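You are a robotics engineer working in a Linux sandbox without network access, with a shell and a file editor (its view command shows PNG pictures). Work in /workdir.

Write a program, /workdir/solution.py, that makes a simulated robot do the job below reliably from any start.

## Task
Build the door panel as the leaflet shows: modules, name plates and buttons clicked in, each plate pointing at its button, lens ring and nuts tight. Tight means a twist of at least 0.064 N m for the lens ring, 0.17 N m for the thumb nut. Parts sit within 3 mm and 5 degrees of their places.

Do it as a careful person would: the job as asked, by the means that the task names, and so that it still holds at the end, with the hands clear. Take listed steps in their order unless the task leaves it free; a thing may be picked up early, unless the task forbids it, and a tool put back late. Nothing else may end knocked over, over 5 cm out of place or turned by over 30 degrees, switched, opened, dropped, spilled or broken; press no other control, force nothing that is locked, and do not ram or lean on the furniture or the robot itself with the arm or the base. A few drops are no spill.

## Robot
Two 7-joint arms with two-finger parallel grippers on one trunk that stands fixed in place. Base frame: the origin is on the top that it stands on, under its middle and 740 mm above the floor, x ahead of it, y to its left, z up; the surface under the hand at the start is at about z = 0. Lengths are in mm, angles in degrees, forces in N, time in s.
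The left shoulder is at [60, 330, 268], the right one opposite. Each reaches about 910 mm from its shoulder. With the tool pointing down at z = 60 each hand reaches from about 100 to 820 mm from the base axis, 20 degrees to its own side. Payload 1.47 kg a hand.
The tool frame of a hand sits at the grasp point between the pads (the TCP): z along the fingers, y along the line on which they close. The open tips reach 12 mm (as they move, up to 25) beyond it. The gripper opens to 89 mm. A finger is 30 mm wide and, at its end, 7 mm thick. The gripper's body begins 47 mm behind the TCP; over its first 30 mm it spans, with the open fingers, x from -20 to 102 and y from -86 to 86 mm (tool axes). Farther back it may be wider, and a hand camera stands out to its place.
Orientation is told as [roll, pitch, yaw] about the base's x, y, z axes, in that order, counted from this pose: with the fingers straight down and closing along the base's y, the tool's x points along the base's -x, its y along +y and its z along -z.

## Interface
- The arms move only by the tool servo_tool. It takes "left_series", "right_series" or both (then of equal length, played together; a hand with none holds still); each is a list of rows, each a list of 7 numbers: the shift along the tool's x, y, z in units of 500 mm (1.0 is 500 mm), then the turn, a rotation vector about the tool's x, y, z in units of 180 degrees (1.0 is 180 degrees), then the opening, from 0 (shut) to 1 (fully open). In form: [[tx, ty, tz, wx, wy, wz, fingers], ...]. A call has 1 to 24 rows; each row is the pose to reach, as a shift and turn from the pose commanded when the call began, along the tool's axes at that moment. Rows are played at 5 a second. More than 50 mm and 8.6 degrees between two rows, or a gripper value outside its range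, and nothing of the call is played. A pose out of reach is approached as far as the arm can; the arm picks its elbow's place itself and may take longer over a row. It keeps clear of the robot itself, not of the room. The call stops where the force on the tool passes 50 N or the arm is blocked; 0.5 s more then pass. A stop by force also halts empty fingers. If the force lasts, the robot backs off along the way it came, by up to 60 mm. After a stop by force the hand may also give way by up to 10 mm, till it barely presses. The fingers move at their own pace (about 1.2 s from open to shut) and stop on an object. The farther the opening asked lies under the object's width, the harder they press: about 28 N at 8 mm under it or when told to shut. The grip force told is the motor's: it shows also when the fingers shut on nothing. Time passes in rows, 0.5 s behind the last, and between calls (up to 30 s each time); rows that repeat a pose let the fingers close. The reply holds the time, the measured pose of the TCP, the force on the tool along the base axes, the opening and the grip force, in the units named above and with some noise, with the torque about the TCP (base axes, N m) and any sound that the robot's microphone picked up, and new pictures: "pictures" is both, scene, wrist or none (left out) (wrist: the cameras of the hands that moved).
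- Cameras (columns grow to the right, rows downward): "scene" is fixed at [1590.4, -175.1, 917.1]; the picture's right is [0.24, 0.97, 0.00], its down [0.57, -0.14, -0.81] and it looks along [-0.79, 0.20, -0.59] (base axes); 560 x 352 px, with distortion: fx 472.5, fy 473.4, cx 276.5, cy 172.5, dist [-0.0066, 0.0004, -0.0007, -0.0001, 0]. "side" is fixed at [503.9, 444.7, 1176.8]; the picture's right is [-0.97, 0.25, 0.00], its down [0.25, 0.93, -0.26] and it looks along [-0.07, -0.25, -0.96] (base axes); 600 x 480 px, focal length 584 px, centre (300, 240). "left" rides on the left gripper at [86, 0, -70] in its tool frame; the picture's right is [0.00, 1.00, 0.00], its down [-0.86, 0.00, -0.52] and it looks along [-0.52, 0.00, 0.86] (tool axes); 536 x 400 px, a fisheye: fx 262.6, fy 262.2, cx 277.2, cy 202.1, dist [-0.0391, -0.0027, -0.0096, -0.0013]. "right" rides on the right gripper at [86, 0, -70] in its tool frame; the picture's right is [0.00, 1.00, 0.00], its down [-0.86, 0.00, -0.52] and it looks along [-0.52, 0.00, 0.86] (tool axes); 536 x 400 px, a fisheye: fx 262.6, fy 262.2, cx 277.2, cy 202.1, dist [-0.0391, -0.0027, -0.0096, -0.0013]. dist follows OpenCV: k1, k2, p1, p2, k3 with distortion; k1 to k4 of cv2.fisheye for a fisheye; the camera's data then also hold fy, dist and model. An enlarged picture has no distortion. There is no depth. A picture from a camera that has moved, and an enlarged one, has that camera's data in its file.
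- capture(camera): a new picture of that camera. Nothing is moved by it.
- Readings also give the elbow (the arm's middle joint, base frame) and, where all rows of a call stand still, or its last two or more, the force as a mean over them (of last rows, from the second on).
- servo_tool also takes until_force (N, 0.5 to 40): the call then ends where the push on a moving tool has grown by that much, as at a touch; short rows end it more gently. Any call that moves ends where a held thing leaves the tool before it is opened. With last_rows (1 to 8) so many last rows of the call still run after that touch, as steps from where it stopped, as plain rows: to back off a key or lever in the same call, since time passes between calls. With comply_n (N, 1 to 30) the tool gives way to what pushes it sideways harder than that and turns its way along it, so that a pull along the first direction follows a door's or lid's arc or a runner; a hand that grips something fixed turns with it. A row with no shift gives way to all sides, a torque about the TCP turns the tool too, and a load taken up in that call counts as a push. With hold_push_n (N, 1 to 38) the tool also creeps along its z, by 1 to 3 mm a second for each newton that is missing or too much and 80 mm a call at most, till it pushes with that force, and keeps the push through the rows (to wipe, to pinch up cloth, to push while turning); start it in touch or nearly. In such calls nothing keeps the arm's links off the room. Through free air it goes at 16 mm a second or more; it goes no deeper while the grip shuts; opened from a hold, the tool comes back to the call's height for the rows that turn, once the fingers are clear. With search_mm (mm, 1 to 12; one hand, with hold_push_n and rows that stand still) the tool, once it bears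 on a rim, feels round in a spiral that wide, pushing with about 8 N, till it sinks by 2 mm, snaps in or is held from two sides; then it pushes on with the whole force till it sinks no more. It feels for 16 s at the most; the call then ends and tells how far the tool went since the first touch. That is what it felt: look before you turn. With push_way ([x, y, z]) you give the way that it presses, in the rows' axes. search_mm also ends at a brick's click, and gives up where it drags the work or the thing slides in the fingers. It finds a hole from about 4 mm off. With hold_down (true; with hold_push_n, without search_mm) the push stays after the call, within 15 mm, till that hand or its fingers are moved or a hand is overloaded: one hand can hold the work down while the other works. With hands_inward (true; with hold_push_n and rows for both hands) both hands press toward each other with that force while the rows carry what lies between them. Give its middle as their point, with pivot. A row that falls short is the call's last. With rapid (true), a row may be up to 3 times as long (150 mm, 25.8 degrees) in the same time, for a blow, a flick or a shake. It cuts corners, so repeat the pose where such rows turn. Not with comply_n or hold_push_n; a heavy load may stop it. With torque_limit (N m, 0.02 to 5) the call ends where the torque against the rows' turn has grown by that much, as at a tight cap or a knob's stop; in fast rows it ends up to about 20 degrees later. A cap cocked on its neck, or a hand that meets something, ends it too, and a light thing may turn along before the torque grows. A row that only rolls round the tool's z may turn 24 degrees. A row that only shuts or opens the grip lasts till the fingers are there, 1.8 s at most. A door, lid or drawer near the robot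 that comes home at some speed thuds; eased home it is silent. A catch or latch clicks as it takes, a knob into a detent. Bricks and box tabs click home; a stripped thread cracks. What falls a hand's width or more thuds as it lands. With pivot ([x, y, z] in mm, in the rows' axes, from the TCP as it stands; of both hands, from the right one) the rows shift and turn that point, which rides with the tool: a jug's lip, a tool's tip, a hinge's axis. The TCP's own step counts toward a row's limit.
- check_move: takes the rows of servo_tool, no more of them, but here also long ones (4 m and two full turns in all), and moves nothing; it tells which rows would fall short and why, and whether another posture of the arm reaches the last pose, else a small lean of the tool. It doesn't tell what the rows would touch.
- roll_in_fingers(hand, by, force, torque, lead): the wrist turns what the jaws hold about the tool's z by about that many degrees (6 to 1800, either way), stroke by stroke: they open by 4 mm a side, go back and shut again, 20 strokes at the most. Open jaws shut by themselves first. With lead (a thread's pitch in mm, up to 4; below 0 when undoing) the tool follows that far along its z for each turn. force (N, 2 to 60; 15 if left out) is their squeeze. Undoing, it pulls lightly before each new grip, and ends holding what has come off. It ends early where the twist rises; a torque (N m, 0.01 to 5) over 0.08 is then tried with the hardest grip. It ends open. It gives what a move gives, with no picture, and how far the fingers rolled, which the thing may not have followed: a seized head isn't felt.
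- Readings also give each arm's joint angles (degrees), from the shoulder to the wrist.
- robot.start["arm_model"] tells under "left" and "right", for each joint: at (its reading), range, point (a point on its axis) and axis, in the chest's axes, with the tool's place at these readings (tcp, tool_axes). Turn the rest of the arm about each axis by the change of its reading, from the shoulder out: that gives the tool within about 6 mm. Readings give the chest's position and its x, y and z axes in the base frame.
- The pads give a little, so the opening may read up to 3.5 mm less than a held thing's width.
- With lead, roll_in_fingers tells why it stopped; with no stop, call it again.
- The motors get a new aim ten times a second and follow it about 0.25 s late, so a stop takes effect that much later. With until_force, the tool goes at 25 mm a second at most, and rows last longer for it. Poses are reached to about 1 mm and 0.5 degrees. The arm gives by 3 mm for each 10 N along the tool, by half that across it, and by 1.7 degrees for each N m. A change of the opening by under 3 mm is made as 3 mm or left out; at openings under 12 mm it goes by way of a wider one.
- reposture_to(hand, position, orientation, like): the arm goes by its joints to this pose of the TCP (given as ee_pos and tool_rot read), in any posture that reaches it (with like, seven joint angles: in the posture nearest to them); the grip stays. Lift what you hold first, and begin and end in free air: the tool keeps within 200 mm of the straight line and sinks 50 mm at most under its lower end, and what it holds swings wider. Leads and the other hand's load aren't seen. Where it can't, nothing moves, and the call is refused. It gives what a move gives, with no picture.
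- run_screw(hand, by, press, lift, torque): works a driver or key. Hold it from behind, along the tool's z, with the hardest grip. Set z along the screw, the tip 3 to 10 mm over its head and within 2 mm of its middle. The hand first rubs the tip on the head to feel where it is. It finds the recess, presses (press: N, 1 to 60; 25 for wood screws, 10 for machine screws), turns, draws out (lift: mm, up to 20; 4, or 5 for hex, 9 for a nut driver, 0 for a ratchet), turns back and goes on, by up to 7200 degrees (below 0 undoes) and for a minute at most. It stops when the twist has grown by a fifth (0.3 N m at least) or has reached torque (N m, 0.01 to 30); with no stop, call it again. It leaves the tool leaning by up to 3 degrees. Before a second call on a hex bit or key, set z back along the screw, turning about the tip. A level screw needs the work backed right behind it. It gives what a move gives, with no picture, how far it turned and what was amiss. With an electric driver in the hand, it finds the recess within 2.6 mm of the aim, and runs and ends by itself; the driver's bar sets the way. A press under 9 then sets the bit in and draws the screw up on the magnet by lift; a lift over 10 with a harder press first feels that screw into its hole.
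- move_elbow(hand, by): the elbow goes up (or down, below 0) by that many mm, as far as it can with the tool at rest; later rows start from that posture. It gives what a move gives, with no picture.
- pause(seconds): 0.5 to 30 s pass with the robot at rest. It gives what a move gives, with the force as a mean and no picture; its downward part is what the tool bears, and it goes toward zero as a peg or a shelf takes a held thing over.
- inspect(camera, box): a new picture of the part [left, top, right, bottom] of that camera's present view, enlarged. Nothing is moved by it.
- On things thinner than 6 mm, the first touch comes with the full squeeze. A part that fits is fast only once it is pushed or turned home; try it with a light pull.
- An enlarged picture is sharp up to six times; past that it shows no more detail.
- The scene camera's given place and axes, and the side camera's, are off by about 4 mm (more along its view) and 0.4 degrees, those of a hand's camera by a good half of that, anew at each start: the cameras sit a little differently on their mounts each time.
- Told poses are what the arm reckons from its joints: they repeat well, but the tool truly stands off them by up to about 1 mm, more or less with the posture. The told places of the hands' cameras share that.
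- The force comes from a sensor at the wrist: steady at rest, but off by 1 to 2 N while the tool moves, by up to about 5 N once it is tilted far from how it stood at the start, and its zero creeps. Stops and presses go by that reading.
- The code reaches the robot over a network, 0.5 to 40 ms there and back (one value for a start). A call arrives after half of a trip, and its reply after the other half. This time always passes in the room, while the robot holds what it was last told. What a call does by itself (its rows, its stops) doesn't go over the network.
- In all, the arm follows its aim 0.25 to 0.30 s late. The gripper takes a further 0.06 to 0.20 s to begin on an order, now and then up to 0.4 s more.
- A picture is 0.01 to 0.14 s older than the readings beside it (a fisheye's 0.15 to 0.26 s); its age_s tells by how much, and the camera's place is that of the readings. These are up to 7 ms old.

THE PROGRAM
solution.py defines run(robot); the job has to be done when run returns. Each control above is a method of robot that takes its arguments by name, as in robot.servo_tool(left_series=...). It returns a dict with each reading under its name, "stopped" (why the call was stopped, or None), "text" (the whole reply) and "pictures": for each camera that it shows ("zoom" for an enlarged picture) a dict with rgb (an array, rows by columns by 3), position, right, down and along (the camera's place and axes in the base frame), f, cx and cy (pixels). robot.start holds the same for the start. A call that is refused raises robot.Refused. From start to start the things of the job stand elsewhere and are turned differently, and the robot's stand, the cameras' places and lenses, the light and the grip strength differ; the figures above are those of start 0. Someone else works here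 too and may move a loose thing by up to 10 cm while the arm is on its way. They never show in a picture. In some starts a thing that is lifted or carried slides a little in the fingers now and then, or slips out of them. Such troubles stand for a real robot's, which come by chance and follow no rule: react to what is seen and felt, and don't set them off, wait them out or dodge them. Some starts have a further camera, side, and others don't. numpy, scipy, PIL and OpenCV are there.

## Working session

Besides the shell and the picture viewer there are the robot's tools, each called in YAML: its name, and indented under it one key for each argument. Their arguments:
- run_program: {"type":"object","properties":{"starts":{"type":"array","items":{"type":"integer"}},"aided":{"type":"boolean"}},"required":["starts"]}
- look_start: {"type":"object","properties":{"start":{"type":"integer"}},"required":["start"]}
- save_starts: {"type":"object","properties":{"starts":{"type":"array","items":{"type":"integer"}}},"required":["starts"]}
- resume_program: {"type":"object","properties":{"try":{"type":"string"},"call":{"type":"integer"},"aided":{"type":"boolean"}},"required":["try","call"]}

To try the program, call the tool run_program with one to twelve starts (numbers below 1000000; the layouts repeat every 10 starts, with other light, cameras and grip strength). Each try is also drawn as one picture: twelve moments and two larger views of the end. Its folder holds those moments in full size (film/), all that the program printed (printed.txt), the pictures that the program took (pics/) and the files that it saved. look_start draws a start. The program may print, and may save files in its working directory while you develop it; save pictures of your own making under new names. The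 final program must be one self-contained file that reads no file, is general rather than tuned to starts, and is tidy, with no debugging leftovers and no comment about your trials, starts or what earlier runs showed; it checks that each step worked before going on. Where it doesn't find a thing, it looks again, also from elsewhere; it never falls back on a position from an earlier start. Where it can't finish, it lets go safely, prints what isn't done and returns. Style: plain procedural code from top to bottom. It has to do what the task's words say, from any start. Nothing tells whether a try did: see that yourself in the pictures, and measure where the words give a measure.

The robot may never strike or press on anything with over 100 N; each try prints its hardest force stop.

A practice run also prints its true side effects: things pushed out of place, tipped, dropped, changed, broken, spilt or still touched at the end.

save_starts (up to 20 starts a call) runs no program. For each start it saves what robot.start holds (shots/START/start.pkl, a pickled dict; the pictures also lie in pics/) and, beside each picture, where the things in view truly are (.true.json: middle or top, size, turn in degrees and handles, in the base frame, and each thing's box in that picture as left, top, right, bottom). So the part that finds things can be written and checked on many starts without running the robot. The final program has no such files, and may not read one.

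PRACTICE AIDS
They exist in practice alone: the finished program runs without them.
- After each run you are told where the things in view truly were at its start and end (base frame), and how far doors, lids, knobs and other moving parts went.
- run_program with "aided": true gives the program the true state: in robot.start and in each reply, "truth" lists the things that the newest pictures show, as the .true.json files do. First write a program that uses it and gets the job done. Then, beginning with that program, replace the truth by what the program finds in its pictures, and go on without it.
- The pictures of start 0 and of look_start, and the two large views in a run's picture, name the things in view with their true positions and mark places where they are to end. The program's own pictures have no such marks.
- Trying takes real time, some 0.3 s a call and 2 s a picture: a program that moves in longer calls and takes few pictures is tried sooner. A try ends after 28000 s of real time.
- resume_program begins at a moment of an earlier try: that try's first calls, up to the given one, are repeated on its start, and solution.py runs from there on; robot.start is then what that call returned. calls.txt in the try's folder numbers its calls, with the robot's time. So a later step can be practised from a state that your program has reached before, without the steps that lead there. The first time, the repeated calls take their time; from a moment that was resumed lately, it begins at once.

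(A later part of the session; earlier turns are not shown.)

View /workdir/v/b.png

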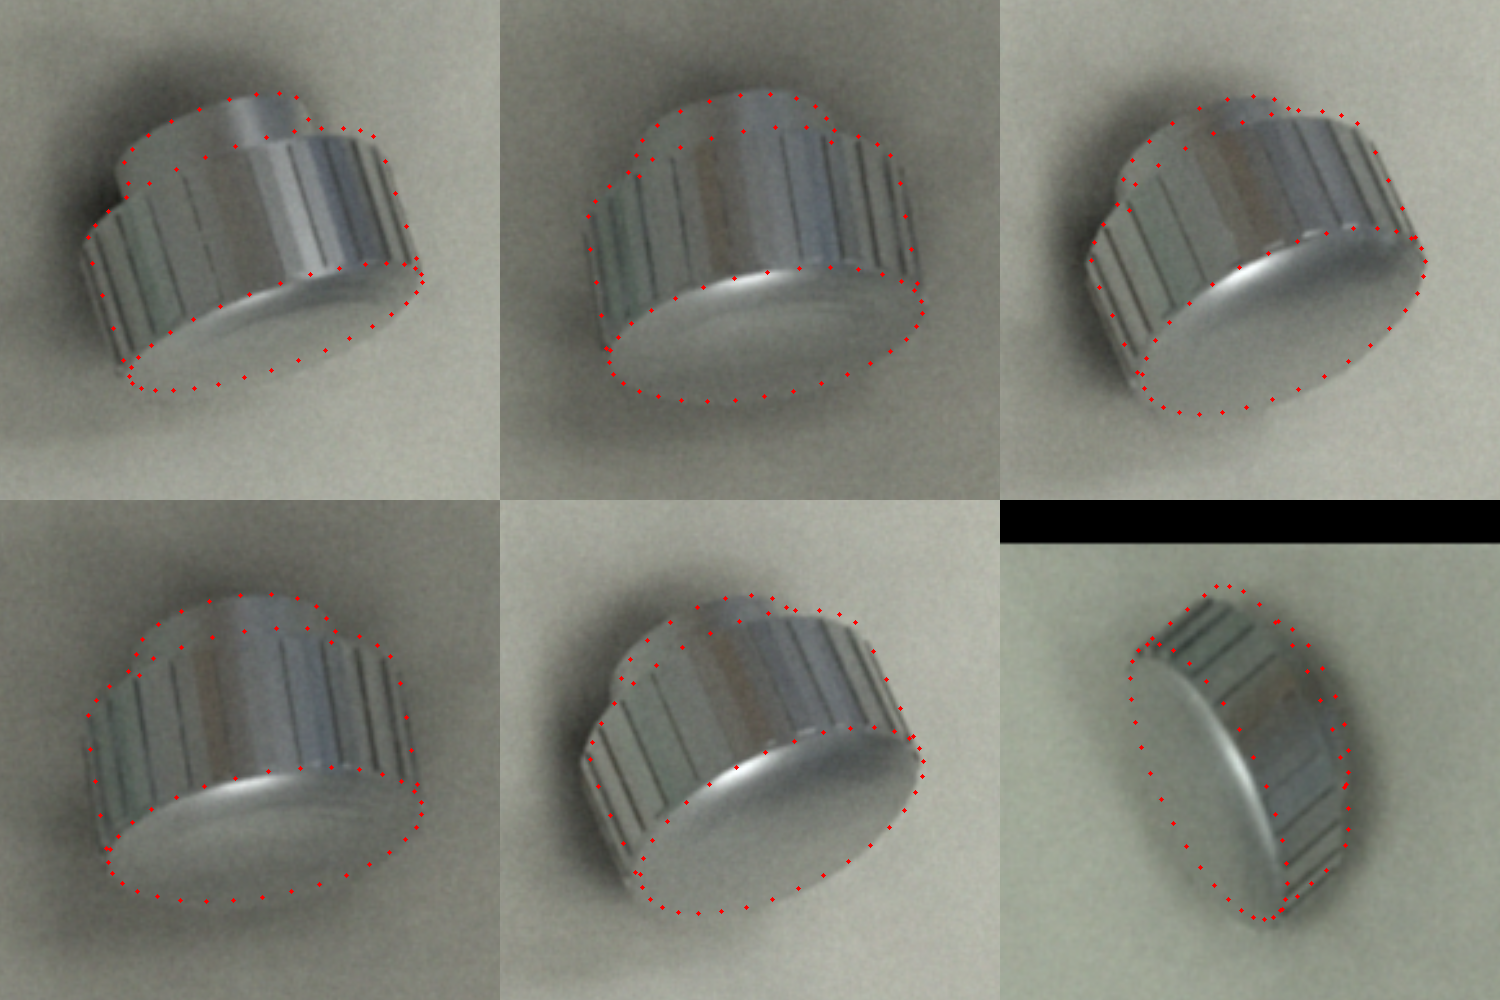

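```bash
cd /workdir; wc -l src/*.py
```

```text
   100 src/a_base.py
   183 src/b_models.py
   165 src/c_fit.py
    84 src/d_arm.py
    88 src/e_room.py
   245 src/f_move.py
   124 src/g_find.py
    62 src/g_look.py
   342 src/h_scene.py
   222 src/i_plan.py
   193 src/j_hand.py
   141 src/jj_leaflet.py
   266 src/k_build.py
  2215 total
```

```bash
cd /workdir; cat src/b_models.py; cat src/h_scene.py
```

```text
# ---------------------------------------------------------------- shapes
# A body is a list of edge samples and a list of convex solids. An edge sample is a row: point,
# tangent, the normals of the two faces that meet there, polarity (1: brighter on the left,
# -1: darker, 0: unknown), whether it shows only as a contour, and weight.

def edge(a, b, normal, other, polarity=0, contour=0, weight=1.0, step=2.5):
    a, b = np.asarray(a, float), np.asarray(b, float)
    count = max(1, round(length(b - a) / step))
    return [[*(a + (b - a) * (k + 0.5) / count), *unit(b - a), *normal, *other, polarity, contour, weight]
            for k in range(count)]


def circle(x, y, z, radius, polarity=0, wall=False, facing=1, weight=1.0):
    """A level circle: the rim of a cylinder's wall, or else a mark or a hole."""
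    outs = spin(np.linspace(0, 360, max(12, round(2.8 * radius)), endpoint=False))[:, :3, 0]
    return [[*(vec(x, y, z) + radius * out), *np.cross(UP, out), *(facing * UP), *(out if wall else facing * UP),
             polarity, 0, weight] for out in outs]


def rectangle(x0, x1, y0, y1):
    return [(x0, y0), (x1, y0), (x1, y1), (x0, y1)]


def outline(corners, z, polarity=0, weight=1.0, step=2.5):
    return [row for a, b in zip(corners, corners[1:] + corners[:1])
            for row in edge((*a, z), (*b, z), UP, UP, polarity, 0, weight, step)]


def solid(corners, z0, z1):
    """A convex prism as its planes (normal, offset) and its corner points."""
    a = np.array([(*c, 0) for c in corners], float)
    normals = unit(np.cross(np.roll(a, -1, 0) - a, UP))
    planes = np.r_[np.c_[normals, np.sum(normals * a, 1)], [[0, 0, 1, z1], [0, 0, -1, -z0]]]
    return dict(planes=planes, corners=np.r_[a + z0 * UP, a + z1 * UP])


def prism(corners, z0, z1, bevel=0.0, step=2.5):
    body = solid(corners, z0, z1)
    rows, count, inset = [], len(corners), bevel / 2
    for k in range(count):
        a, b = vec(*corners[k], 0), vec(*corners[(k + 1) % count], 0)
        normal, before = body["planes"][k, :3], body["planes"][(k - 1) % count, :3]
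        for z, face in ((z1 - inset, UP), (z0 + inset, -UP)):
            shift = z * UP - inset * normal
            rows += edge(a + shift, b + shift, face, normal, step=step)
        a = a - inset * (normal + before)
        rows += edge(a + z0 * UP, a + z1 * UP, normal, before, step=step)
    return rows, [body]


def box(x0, x1, y0, y1, z0, z1, bevel=0.0, step=2.5):
    return prism(rectangle(x0, x1, y0, y1), z0, z1, bevel, step)


def post(x, y, radius, z0, z1):
    return solid([(x, y) + radius * out for out in spin(np.arange(0, 360, 30))[:, :2, 0]], z0, z1)


def cylinder(x, y, radius, z0, z1, step=2.5):
    rows = circle(x, y, z1, radius, wall=True) + circle(x, y, z0, radius, wall=True, facing=-1)
    outs = spin(np.arange(0, 361, 10))[:, :3, 0]
    for a, b in zip(outs, outs[1:]):
        foot = vec(x, y, 0) + radius * unit(a + b)
        rows += edge(foot + z0 * UP, foot + z1 * UP, a, b, contour=1, step=step)
    return rows, [post(x, y, radius, z0, z1)]


def moved(body, T):
    rows, R = np.array(body[0]), T[:3, :3]
    rows[:, :12] = np.c_[apply(T, rows[:, :3]), (rows[:, 3:12].reshape(-1, 3) @ R.T).reshape(-1, 9)]
    return list(rows), [dict(corners=apply(T, s["corners"]), planes=np.c_[
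        s["planes"][:, :3] @ R.T, s["planes"][:, 3] + s["planes"][:, :3] @ R.T @ T[:3, 3]]) for s in body[1]]


def shape(bodies, marks=(), extra=()):
    """Bodies joined, with marks that only show and extra solids that only take room."""
    solids = [s for _, group in bodies for s in group] + list(extra)
    rims = np.array([row for rows, _ in bodies for row in rows])
    corners = np.concatenate([s["corners"] for s in solids])
    low, high, cores = corners.min(0), corners.max(0), [s["corners"].mean(0) for s in solids]
    return dict(edges=np.array([*rims, *marks]), solids=solids, corners=corners, middle=(low + high) / 2,
                size=high - low, points=np.r_[corners, cores, rims[rims[:, 13] == 0, :3][::2]])


def distance(solids, points):
    """How far each point is from the solids, negative inside: exact for boxes, else rather less."""
    result = np.inf
    for s in solids:
        over = points @ s["planes"][:, :3].T - s["planes"][:, 3]
        far = over.max(-1)
        result = np.minimum(result, np.where(far > 0, length(np.maximum(over, 0)), far) if over.shape[-1] == 6 else far)
    return result


def tip_reach(gap):
    """How far the finger tips reach beyond the TCP."""
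    return np.interp(gap, (0, 15, 30, 50, 70, 89), (24.7, 25.6, 25.3, 23.3, 18.9, 12.6))


@lru_cache(maxsize=None)
def hand_shape(narrow, wide):
    """The room that a hand takes while its fingers go between two openings."""
    tip, bodies = tip_reach(narrow), []
    for side, (half, near, far, front, back) in product((-1, 1), FINGER):
        ys = sorted((side * (narrow / 2 + near), side * (wide / 2 + far)))
        bodies.append(box(-half, half, *ys, tip - back, tip - front, step=2.5 if front < 20 else 8))
    return shape(bodies + [box(*limits, step=10) for limits in HAND_BODY] + [prism(HAND_SECTION, -165, -80, step=10)])


def module_shape(half, bodies, marks):
    return shape([box(-half, half, -27, 27, 0, 29.4)] + bodies, marks)


FINGER = ((15.8, 0, 7, 0, 40), (8.5, 7, 14.5, 7, 40), (15, 3, 19, 40, 75), (10, 19, 28, 44, 52), (10, 19, 48, 52, 100))
HAND_BODY = ((-25, 30, -54, 54, -80, -47), (-56, -39, -17, 17, -123, -82), (39, 110, -16, 16, -125, -66))
HAND_SECTION = [(39, -32), (39, 32), (18, 54), (-18, 54), (-39, 32), (-39, -32), (-18, -54), (18, -54)]

MAT_TOP, PANEL_TOP = 8.0, 30.0
BAYS = {"camera": -101.0, "speaker": -49.0, "reader": -5.0}
ROWS = {"white": 38.0, "yellow": 72.0, "green": 106.0}
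PLATE_Y, BUTTON_Y, RAIL_Y, PIN_X, PIN_Y, STUD_X = -10.9, 17.1, 35.0, 90.0, 34.5, 144.0
PINS = list(product((-PIN_X, PIN_X), (-PIN_Y, PIN_Y)))
LABEL = solid(rectangle(-391, -300, -178, -165), -MAT_TOP, 10)  # print on the mat, which can pass for a part
FRAMES = [rectangle(x - 9.5, x + 9.5, PLATE_Y - 15.7, PLATE_Y + 15.7) for x in ROWS.values()]

SHAPES = {
    "camera": module_shape(25.9, [cylinder(0, 0, 9.5, 29.4, 35)], circle(0, 0, 36, 5.8, -1, weight=2) + [
        row for x, y in product((-19, 19), (-20, 20)) for row in circle(x, y, 30, 1.9, 1)]),
    "speaker": module_shape(22, [], [
        row for x in range(-15, 16, 5) for row in outline(rectangle(x - 1.1, x + 1.1, -19, 19), 30.3, -1, step=5)]),
    "reader": module_shape(18, [], [
        row for r in (3.9, 7.9, 11.9) for row in circle(0, 0, 30, r, -1) + circle(0, 0, 30, r + 1.2, 1)]),
    "ring": shape([cylinder(0, 0, 14.5, 0, 11)],
                  circle(0, 0, 11, 10.5, weight=1.5) + circle(0, 0, 0, 10.5, facing=-1, weight=1.5)),
    "plate": shape([box(-9, 9, -15, 15, 0, 5.9, 0.2), prism([(-9, -15), (9, -15), (9, 8), (0, 15), (-9, 8)], 5.9, 15)]),
    "button": shape([cylinder(0, 0, 7.95, 0.5, 15)],
                    circle(0, 0, 16.1, 4.95) + circle(0, 0, 16.1, 5.9) + circle(0, 0, 16.1, 6.9, weight=0.5)),
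    "rail": shape([box(-127, 127, -7, 7, 0, 10.2, 0.6, 5), box(-117, 117, 4, 7, 10.2, 30.1, 0.7, 5)],
                  [row for x in (-PIN_X, PIN_X) for row in circle(x, -0.5, 10, 3.25, -1, weight=3)
                   + circle(x, -0.5, 0, 3.25, 1, facing=-1, weight=3)]),
    "block": shape([box(-16, 16, -42, 42, 0, 20, 0.4), box(-25.2, -16, 29, 42, 10.3, 20, 0.3),
                    box(-25.2, -16, -42, -29, 10.3, 20, 0.3)],
                   circle(0, 0, 20, 3.7, -1, weight=2) + circle(0, 0, 0, 3.7, 1, facing=-1, weight=2)),
    "nut": shape([cylinder(0, 0, 11.5, 4.8, 14.9), cylinder(0, 0, 7.1, 0, 4.8)],
                 circle(0, 0, 0, 3.2, facing=-1, weight=2), [post(0, 0, 5, 14, 16)]),
    "panel": shape([box(-159.6, 159.6, -42.2, 42.2, 0, PANEL_TOP, 0.5, 4)],
                   outline(rectangle(-128.9, 128.9, -28.75, 28.75), PANEL_TOP, -1, step=4)
                   + [row for x in ROWS.values() for row in circle(x, BUTTON_Y, 36, 8.75, -1, weight=2)
                      + circle(x, BUTTON_Y, 36, 10.2, 1, weight=2)]
                   + [row for corners in FRAMES for row in outline(corners, 35.1, -1, 0.5)]
                   + [row for x, y in PINS for row in circle(x, y, 38, 1.2, 1)]
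                   + [row for x in (-STUD_X, STUD_X) for row in cylinder(x, 0, 2.95, 32, 58)[0] if row[13]],
                   [solid(rectangle(26, 118, -29, 28), PANEL_TOP, 35.3)]
                   + [solid(rectangle(x - 19, x + 19, -51, 51), 0, 16) for x in (-151, 151)]
                   + [post(x, y, 2.5, PANEL_TOP, 38) for x, y in PINS]
                   + [post(x, 0, 3, PANEL_TOP, 60) for x in (-STUD_X, STUD_X)]),
    "mat": shape([box(-400, 400, -185, 85, -MAT_TOP, 0, step=10)]),
    "leaflet": shape([box(-210, 210, 0, 302, -3, 0, step=8),
                      moved(box(-210, 210, 0, 190, -4, 0, step=8), pose((0, 0, -2), (-60, 0, 0)))],
                     outline(rectangle(8.8, 192.8, 21.8, 70.4), 0, -1, step=5)
                     + outline(rectangle(-201, 0, 8.8, 96.4), 0, weight=0.5, step=8)
                     + outline(rectangle(-101, 101, 96.4, 184.8), 0, weight=0.5, step=8)),
    "table": shape([box(-2000, 2000, -2000, 2000, -200, 0, step=4000)]),
    "trunk": shape([box(-130, 58, -27, 27, 60, 90, step=5), cylinder(0, 0, 50, 0, 60, 100),
                    moved(box(-17, 17, -18, 18, 0, 800, step=15), pose((-21, 0, 80), (0, -12, 0)))]),
    "column": shape([cylinder(0, 0, 64, 0, 15, 100), cylinder(0, 0, 50, 15, 330, 400),
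                     box(-115, -45, -30, 30, 0, 110, step=20)]),
}
# A rail's long edges look much the same either way round: its ends and holes have to tell.
SHAPES["rail"]["edges"][:, 14] = np.where(np.abs(SHAPES["rail"]["edges"][:, 3]) > 0.999, 0.3, 2.5)
SHAPES["station"] = shape([(SHAPES[kind]["edges"], SHAPES[kind]["solids"]) for kind in ("panel", "mat")])

# For each kind: the turn about its z after which it looks the same (0: round), and the directions
# in its frame that can point up when it lies on a top.
SIDES = [(1, 0, 0), (0, 1, 0)]
PERIOD = dict(camera=180, speaker=180, reader=180, ring=0, plate=360, button=0, rail=360, block=360, nut=0, panel=360)
RESTS = dict.fromkeys(BAYS, [UP, -UP] + SIDES) | dict(
    ring=[UP, SIDES[0]], button=[UP, -UP, SIDES[0]], nut=[UP, -UP, SIDES[0]], panel=[UP],
    plate=[UP, -UP, (-1, 0, 0)] + SIDES, block=[UP, -UP, (-1, 0, 0)] + SIDES,
    rail=[UP, (0, -1, 0), (0, 1, 0), (0, 0.87, -0.49)])
LARGE, SMALL = (*BAYS, "rail", "block"), ("ring", "plate", "button", "nut")


# ---------------------------------------------------------------- finding the things

def raised_points(views):
    """Points well above the table, from features that two views share."""
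    sift, matcher = cv2.SIFT_create(1200, contrastThreshold=0.02), cv2.BFMatcher()
    features, points = [], [np.zeros((0, 3))]
    for view in views:
        keys, codes = sift.detectAndCompute(cv2.cvtColor(view["rgb"], cv2.COLOR_RGB2GRAY), None)
        if len(keys) > 10:
            rays = np.c_[(cv2.KeyPoint_convert(keys) - view["centre"]) / view["f"], np.ones(len(keys))]
            features.append((eye(view)[:3, 3], unit(rays @ eye(view)[:3, :3].T), codes))
    for (a, rays_a, codes_a), (b, rays_b, codes_b) in combinations(features, 2):
        if 50 < length(a - b) < 350:
            pairs = np.array([(m.queryIdx, m.trainIdx) for m, second in matcher.knnMatch(codes_a, codes_b, 2)
                              if m.distance < 0.8 * second.distance], int).reshape(-1, 2)
            u, v = rays_a[pairs[:, 0]], rays_b[pairs[:, 1]]
            across = np.cross(u, v)
            far = np.sum(np.cross(b - a, v) * across, 1) / (length(across) ** 2 + 1e-9)
            met = a + far[:, None] * u
            crossing = (np.abs(unit(across) @ (b - a)) < 4) & (far > 120)
            points.append(met[crossing & (met[:, 2] > 45) & (met[:, 2] < 330)])
    return np.concatenate(points)


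def main_plane(points):
    """A frame on the plane that holds most of the points, and how many it holds."""
    a, b, c = points[np.random.default_rng(0).integers(len(points), size=(3, 1500))]
    normals = unit(np.cross(b - a, c - a))
    near = (np.abs(normals @ points.T - np.sum(normals * a, 1)[:, None]) < 4) & (length(normals) > 0.5)[:, None]
    chosen = points[near[np.argmax(near.sum(1))]]
    middle = np.median(chosen, 0)
    normal = np.linalg.svd(chosen - chosen.mean(0), full_matrices=False)[2][2]
    normal = normal * np.sign(normal[2])
    return pose(middle + normal * (normal @ (chosen.mean(0) - middle)), turn_onto(UP, normal)), len(chosen)


def find_leaflet(views):
    """The pose of the leaflet's stand, or None."""
    form, points = SHAPES["leaflet"], raised_points(views)
    plane, count = main_plane(points) if len(points) > 30 else (None, 0)
    if count < 30:
        return None
    grid = cells((-400, -400), (400, 400))
    found = search(form, spin(np.arange(360)) @ pose((0, -150, 0)), edge_maps(views, plane, grid), grid)
    return fit(form, plane @ found[0][0], views, (4, 4, 4, 1.5, 1.5, 1.5), (6, 4, 3, 2, 2)) if found else None


def find_panel(views):
    """The pose of the panel's chassis on its mat, or None."""
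    form, grid, others = SHAPES["panel"], cells((100, -400), (800, 400)), things_of("leaflet")
    found = search(form, ways_to_lie("panel", UP, [MAT_TOP]), edge_maps(views, pose(), grid, others), grid)
    slack = (5, 5, 0.1, 0.05, 0.05, 2)
    fits = [fit(SHAPES["station"], T, views, slack, (12, 9, 6, 4, 3, 2), others) for T, _ in found[:3]]
    scores = [edge_score(SHAPES["station"], T, views, others, 2.5) for T in fits]
    return fits[np.argmax(scores)] if max(scores, default=0) > 0.2 else None


def panel():
    return things_of("panel")[0]


def screens(*but):
    """The things that can hide a part from a camera."""
    return [thing for thing in resting(*but) if thing["kind"] not in ("table", "mat")]


def mat_rim(points):
    """How far points in the panel's frame lie outside the mat, seen from above."""
    return np.max(np.abs(points[..., :2] - SHAPES["mat"]["middle"][:2]) - SHAPES["mat"]["size"][:2] / 2, -1)


def clutter(views, grid, others):
    """How unlike the bare mat or table (0 to 1) each cell of a grid in the panel's frame looks."""
    rim = mat_rim(grid)
    points, maps = apply(panel()["pose"], grid - MAT_TOP * (rim > 0)[..., None] * UP), []
    for view in views:
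        shown = (shown_cells(view, points, others) > 0) & (np.abs(rim) > 4)
        image = np.log(cv2.GaussianBlur(sample(view["rgb"], project(view, points)).astype(np.float32), (0, 0), 1) + 8)
        image = np.dstack([150 * image.mean(2), 500 * np.diff(image, axis=2)])
        for ground in (shown & (rim < 0), shown & (rim > 0)):
            image[ground] -= np.median(image[ground], 0) if ground.any() else 0
        image = image * shown[..., None] + 128
        coarse = np.clip(image[::3, ::3], 0, 255).astype(np.uint8)
        coarse = np.pad(coarse, ((1, 1), (1, 1), (0, 0)), constant_values=128)
        image -= cv2.resize(cv2.medianBlur(coarse, 27)[1:-1, 1:-1], image.shape[1::-1])
        image[..., 0] = np.maximum(image[..., 0], 0.4 * image[..., 0])  # shadows count less
        maps.append(np.where(shown, length(image), np.inf))
    count = np.isfinite(maps).sum(0)
    typical = np.take_along_axis(np.sort(maps, 0), count[None] // 2, 0)[0]
    return np.where(count > 0, np.clip(typical / np.where(rim < 0, 15, 36) - 0.6, 0, 1), 0.3)


def footprints(things, grid, margin):
    """The cells of a grid in the panel's frame that lie under the things, or within a margin of them."""
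    covered = np.zeros(grid.shape[:2], np.uint8)
    for thing in things:
        for body in thing["form"]["solids"]:
            corners = apply(inverse(panel()["pose"]) @ thing["pose"], body["corners"]) - grid[0, 0]
            cv2.fillConvexPoly(covered, cv2.convexHull(np.round(corners[:, :2] / CELL).astype(np.int32)), 1)
    return cv2.distanceTransform(1 - covered, cv2.DIST_L2, 5) * CELL <= margin


def blobs(filled, grid, least):
    """The cells of each patch of clutter that no known thing explains and that has this area at least."""
    patches = cv2.morphologyEx((filled > 0.5).astype(np.uint8), cv2.MORPH_CLOSE, np.ones((7, 7)))
    labels, count = ndimage.label(ndimage.binary_opening(patches & ~footprints(screens(), grid, 5), np.ones((4, 4))))
    found = (grid[labels == k + 1] for k in range(count))
    return [blob for blob in found if len(blob) * CELL ** 2 >= least]


def propped(form, T):
    """The pose tilted as if the shape lay across the mat's rim."""
    points = apply(T, form["corners"])
    ground = MAT_TOP * (mat_rim(apply(inverse(panel()["pose"]), points)) < 0)
    foot = vec(*points.mean(0)[:2], points[:, 2].min())
    x, y, height = np.linalg.lstsq(np.c_[(points - foot)[:, :2], np.ones(len(points))], ground, rcond=None)[0]
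    return lifted(turned_about(T, foot, turn_onto(UP, vec(-x, -y, 1))), height - foot[2])


def levelled(kind, T):
    """The pose made exactly level if the part lies nearly so, wholly on the mat or wholly off it."""
    form = SHAPES[kind]
    up = min((apply(T, way) - T[:3, 3] for way in RESTS[kind]), key=lambda way: angle_between(way, UP))
    level = turned_about(T, apply(T, form["middle"]), turn_onto(up, UP))
    points = apply(level, form["corners"])
    on_mat = mat_rim(apply(inverse(panel()["pose"]), points)) < 0
    level = lifted(level, MAT_TOP * on_mat.any() - points[:, 2].min())
    shift = length(points - apply(T, form["corners"])).max() + length(apply(level, form["corners"]) - points).max()
    return level if on_mat.all() == on_mat.any() and shift < 3 else T


def name_of(kind, T, views):
    """What a part is called. Name plates differ by colour, which glare washes out on some faces."""
    if kind != "plate":
        return kind
    points = apply(T, SHAPES[kind]["middle"] + AROUND * (6.5, 9, 5.5))
    red, green, blue = np.concatenate([sample(view["rgb"], project(view, points)) for view in views]).T + 8.0
    greenness, yellowness = np.percentile([green / red, red / blue], 80, axis=1)
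    return ("yellow" if yellowness > 1.65 else "green" if greenness > 1.3 else "white") + " plate"


def hands_by_distance(point):
    return sorted(HANDS, key=lambda hand: length(point - ARM[hand]["shoulder"]))


def bearing_of(hand, point):
    return heading(point - ARM[hand]["shoulder"])


def from_new_side(points, origin, views):
    """Whether a camera at the origin sees the points from another side than the views do."""
    middle = points.mean(0)
    return all(angle_between(origin - middle, eye(view)[:3, 3] - points).min() > 13 for view in views)


def sharp_views(points, views):
    """The views that show the points large and unhidden, each from another side."""
    middle, span, sharp = points.mean(0), length(np.ptp(points, axis=0)), []
    for view in views[::-1]:
        scale = view["f"] / max(apply(inverse(eye(view)), middle)[2], 50)
        if (scale > min(2.6, 230 / span) and from_new_side(points, eye(view)[:3, 3], sharp)
                and seen(view, points, screens()).mean() > 0.7):
            sharp.append(view)
    return sharp


def top_of(points):
    """The points, raised to just above the highest of them."""
    return points * (1, 1, 0) + (points[:, 2].max() + 1) * UP


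def study(spots, views):
    """Adds views until each spot, a cloud of points, shows sharply from two sides."""
    for points in spots:
        middle, span = points.mean(0), length(np.ptp(points, axis=0))
        for hand in np.repeat(hands_by_distance(middle), 2).tolist():
            sharp = sharp_views(points, views)
            earlier = [eye(view)[:3, 3] + point - middle for view in sharp for point in points[::4]]
            if len(sharp) >= 2 or not come_to_see(hand, middle, max(200, span), bearing_of(hand, middle), earlier):
                continue
            for other in spots:
                sharp = sharp_views(other, views)
                if other is points or (len(sharp) < 2 and in_sight(hand, other)
                                       and from_new_side(other, (tool(hand) @ MOUNT[hand])[:3, 3], sharp)):
                    views.append(photo(hand, other, 35))


def hollow(kind, thing):
    """How deep a part can lie within the outline of a thing."""
    return (18 if kind in BAYS else 5) * (thing is panel())


def merit_of(kind, T, views, others):
    """How well a resting part's pose explains the views, less what it hovers above things or sinks into them."""
    below = things_of("table", "mat") + others
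    gaps = vec(*(clearance(SHAPES[kind], T[None], [thing])[0] for thing in below))
    amiss = max(gaps.min(), -np.min(gaps + [hollow(kind, thing) for thing in below]))
    printed = distance([LABEL], apply(inverse(panel()["pose"]) @ T, SHAPES[kind]["middle"])) < 8
    score = edge_score(SHAPES[kind], T, views, others)
    return score * (0.95 + 0.05 * T[2, 2]) - 0.04 * max(amiss - 1, 0) - 0.1 * printed


def best_fit(kind, starts, views, others, lean=1):
    """The best pose of a resting part from several starts: merit, kind, pose. A level start may lean that much."""
    form, fits = SHAPES[kind], []
    for T in starts:
        plumb = np.abs(T[2, :3]) > 0.999
        slack = (3, 3, 3, *np.where(plumb | ~plumb.any(), 8, lean))
        fits.append(fit(form, T, views, slack, (3, 2, 1.5, 1, 0.7, 0.5), others))
    return max(((merit_of(kind, T, views, others), kind, T) for T in fits), key=lambda option: option[0])


def aside(T):
    return pose([(0, 0, 0), (2, 0, 0), (-2, 0, 0), (0, 2, 0), (0, -2, 0)]) @ T


def nearby(kind, T):
    """Poses that a fit may have missed: a little aside or askew, the other way round, or the right way up."""
    middle, size = pose(SHAPES[kind]["middle"] * UP), SHAPES[kind]["size"]
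    askew = np.diag(np.minimum(450 / np.sqrt(size @ size - size ** 2), 12))
    turned = T @ middle @ pose(turn=np.r_[180 * np.eye(3), askew, -askew]) @ inverse(middle)
    return [*aside(T), *(other for other in turned if other[2, 2] > min(T[2, 2] - 0.3, -0.7))]


def polished(kind, T, views, lean=1):
    """The merit and pose of the best fit near a first one."""
    merit = 0
    for _ in range(3):
        before, (merit, _, T) = merit, best_fit(kind, nearby(kind, T), views, screens(), lean)
        if not before + 0.02 < merit < 0.45 or merit < 0.15:
            break
    return merit, T


def fits_in(kind, views, layer, grid, filled, effort):
    """The likeliest poses of a kind of part on a grid, some for each way to lie, with their merit."""
    form, others = SHAPES[kind], screens()
    for up in RESTS[kind]:
        peaks = [T for T, _ in search(form, ways_to_lie(kind, up, (-MAT_TOP, 0)), layer, grid, filled)[:30]]
        peaks = panel()["pose"] @ np.reshape(peaks, (-1, 4, 4))
        peaks = peaks[clearance(form, peaks, others) > -3][:1 + effort ** 2]
        for T, turn in product(peaks, {period_of(kind, up) * k / 2 / effort for k in range(2 * effort)}):
            level = turned_about(T, apply(T, form["middle"] * UP), turn * UP)
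            tilted = propped(form, level)
            starts = [level, tilted] if np.abs(tilted - level)[2].max() > 0.02 else [level]
            yield best_fit(kind, starts, views, others, effort ** 3)


def find_parts(names, wide, low, high):
    """Looks for the named parts in a region of the panel's frame and adds them; returns the names left."""
    names, views, grid = list(names), [], cells(low, high)
    for (group, area), (least, effort) in product(((LARGE, 700), (SMALL, 130)), ((0.45, 1), (0.29, 2))):
        kinds, options = sorted({name.split()[-1] for name in names} & set(group)), []
        if not kinds:
            continue
        filled = clutter(wide, grid, screens())
        patches = sorted(blobs(filled, grid, area), key=lambda blob: blob[:, 0].mean())
        spots = [apply(panel()["pose"], blob[::len(blob) // 30 + 1] + 8 * UP) for blob in patches]
        study(spots, views)
        for blob, points in zip(patches, spots):
            sharp, window = sharp_views(points, views)[:3], cells(blob.min(0)[:2] - 20, blob.max(0)[:2] + 20)
            layer = edge_maps(sharp, panel()["pose"], window, screens(), fine=3)
            inside = sample(filled.astype(np.float32), (window - grid[0, 0])[..., :2] / CELL)
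            longest = 1.5 * length(np.ptp(blob, axis=0)) + 10
            fits = [option for kind in kinds if sharp and SHAPES[kind]["size"].max() < longest
                    for option in fits_in(kind, sharp, layer, window, inside, effort)]
            for _, kind, T in sorted(fits, key=lambda option: -option[0])[:6]:
                merit, T = polished(kind, T, sharp)
                options.append((merit, name_of(kind, T, sharp), levelled(kind, T)))
        for merit, name, T in sorted(options, key=lambda option: -option[0]):
            kind = name.split()[-1]
            if merit > least and name in names and clearance(SHAPES[kind], T[None], screens())[0] > -3:
                add_thing(name, kind, T)
                note(name, THINGS[-1], merit, T)
                names.remove(name)
    return names


def places_in(kind, views, low, high):
    """The likeliest poses of a part that lies on or against other things, in a region of the panel's frame."""
    form, frame, grid, levels = SHAPES[kind], panel()["pose"], cells(low, high), np.arange(-1, 23)
    points = grid + levels[:, None, None, None] * LEVEL * UP
    gaps = [distance(thing["form"]["solids"], apply(inverse(thing["pose"]) @ frame, points)) for thing in resting()]
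    room = np.min([gap + hollow(kind, thing) for gap, thing in zip(gaps, resting())], 0)
    layer, nearest = edge_maps(views, frame, grid, things_of(*TALL), fine=2), np.min(gaps, 0)
    stacks = [np.array([layer(level, direction) for level in levels]) * (nearest > 3) for direction in range(8)]
    possible = (room > form["size"].min() / 2 - 3) & (nearest < form["size"].max() / 2 + 4)
    return frame @ search_space(form, stacks, points, possible)


def doubt(kind, T, views):
    """What speaks against a part's pose: the views show edges of other things that it would hide."""
    cover, shown = dict(form=SHAPES[kind], pose=T), 0
    for thing in screens():
        if clearance(cover["form"], T[None], [thing])[0] < 20:
            shown += np.subtract(*(edge_tally(thing["form"], thing["pose"], views, screens(thing) + more)[0]
                                   for more in ([], [cover])))
    return max(shown, 0) / edge_tally(cover["form"], T, views, screens())[1]


def fit_tumbled(name, spots, margin, wide):
    """The merit and pose of the best fit of a part that lies any way up near some spots in the panel's frame."""
    kind, views, points, options = name.split()[-1], [], np.concatenate(spots)[:, :2], []
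    study([apply(panel()["pose"], spot) for spot in spots], views)
    starts = places_in(kind, views + wide, points.min(0) - margin, points.max(0) + margin) if views else []
    fits = [best_fit(kind, [T], views, screens(), 8) for T in starts]
    for _, _, T in sorted(fits, key=lambda option: -option[0])[:5]:
        points = top_of(apply(T, SHAPES[kind]["corners"]))
        study([points], views)
        merit, T = polished(kind, T, views, 8)
        if name_of(kind, T, sharp_views(points, views) or views) == name:
            options.append((merit - doubt(kind, T, views), T))
    return max(options, key=lambda option: option[0], default=(0, pose()))


def find_tumbled(name, wide):
    """Looks for a part that leans on something, or else lies on the panel, and adds it."""
    kind, grid, options = name.split()[-1], cells(*TABLE), []
    size = SHAPES[kind]["size"].max()
    for blob in blobs(clutter(wide, grid, screens()), grid, 2 * size + 50):
        if 0.4 < length(np.ptp(blob, axis=0)) / size < 3:
            options.append(fit_tumbled(name, [blob[::len(blob) // 30 + 1] + 12 * UP], 25, []))
    if all(merit < 0.4 for merit, _ in options):
        spots = [AROUND * (45, 40, 10) + (x, 0, 50) for x in (-120, -40, 40, 120)]
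        options.append(fit_tumbled(name, spots, size / 3 + 20, wide))
    merit, T = max(options, key=lambda option: option[0])
    note("tumbled", None, merit, T)
    if merit > 0.24:
        add_thing(name, kind, T)


def calibrate(hand, views):
    """Corrects the mount of a hand's camera from views of the panel with the hand turned different ways."""
    for x, turn in ((-60, -80), (-90, 0), (90, 0), (60, 80)):
        point = apply(panel()["pose"], (x, 0, PANEL_TOP))
        if come_to_see(hand, point, 250, bearing_of(hand, point) + turn):
            views.append(photo(hand, [point], 120))
    own, slack = [view for view in views if view["hand"] == hand], (3, 3, 0.1, 0.05, 0.05, 0.5)
    T = fit(SHAPES["station"], panel()["pose"], own, slack, (5, 4, 3, 2, 1.5), things_of("leaflet"), hand)
    return fit(SHAPES["panel"], T, own, slack, (1.5, 1, 0.7, 0.5, 0.5), things_of("leaflet"), hand)
```

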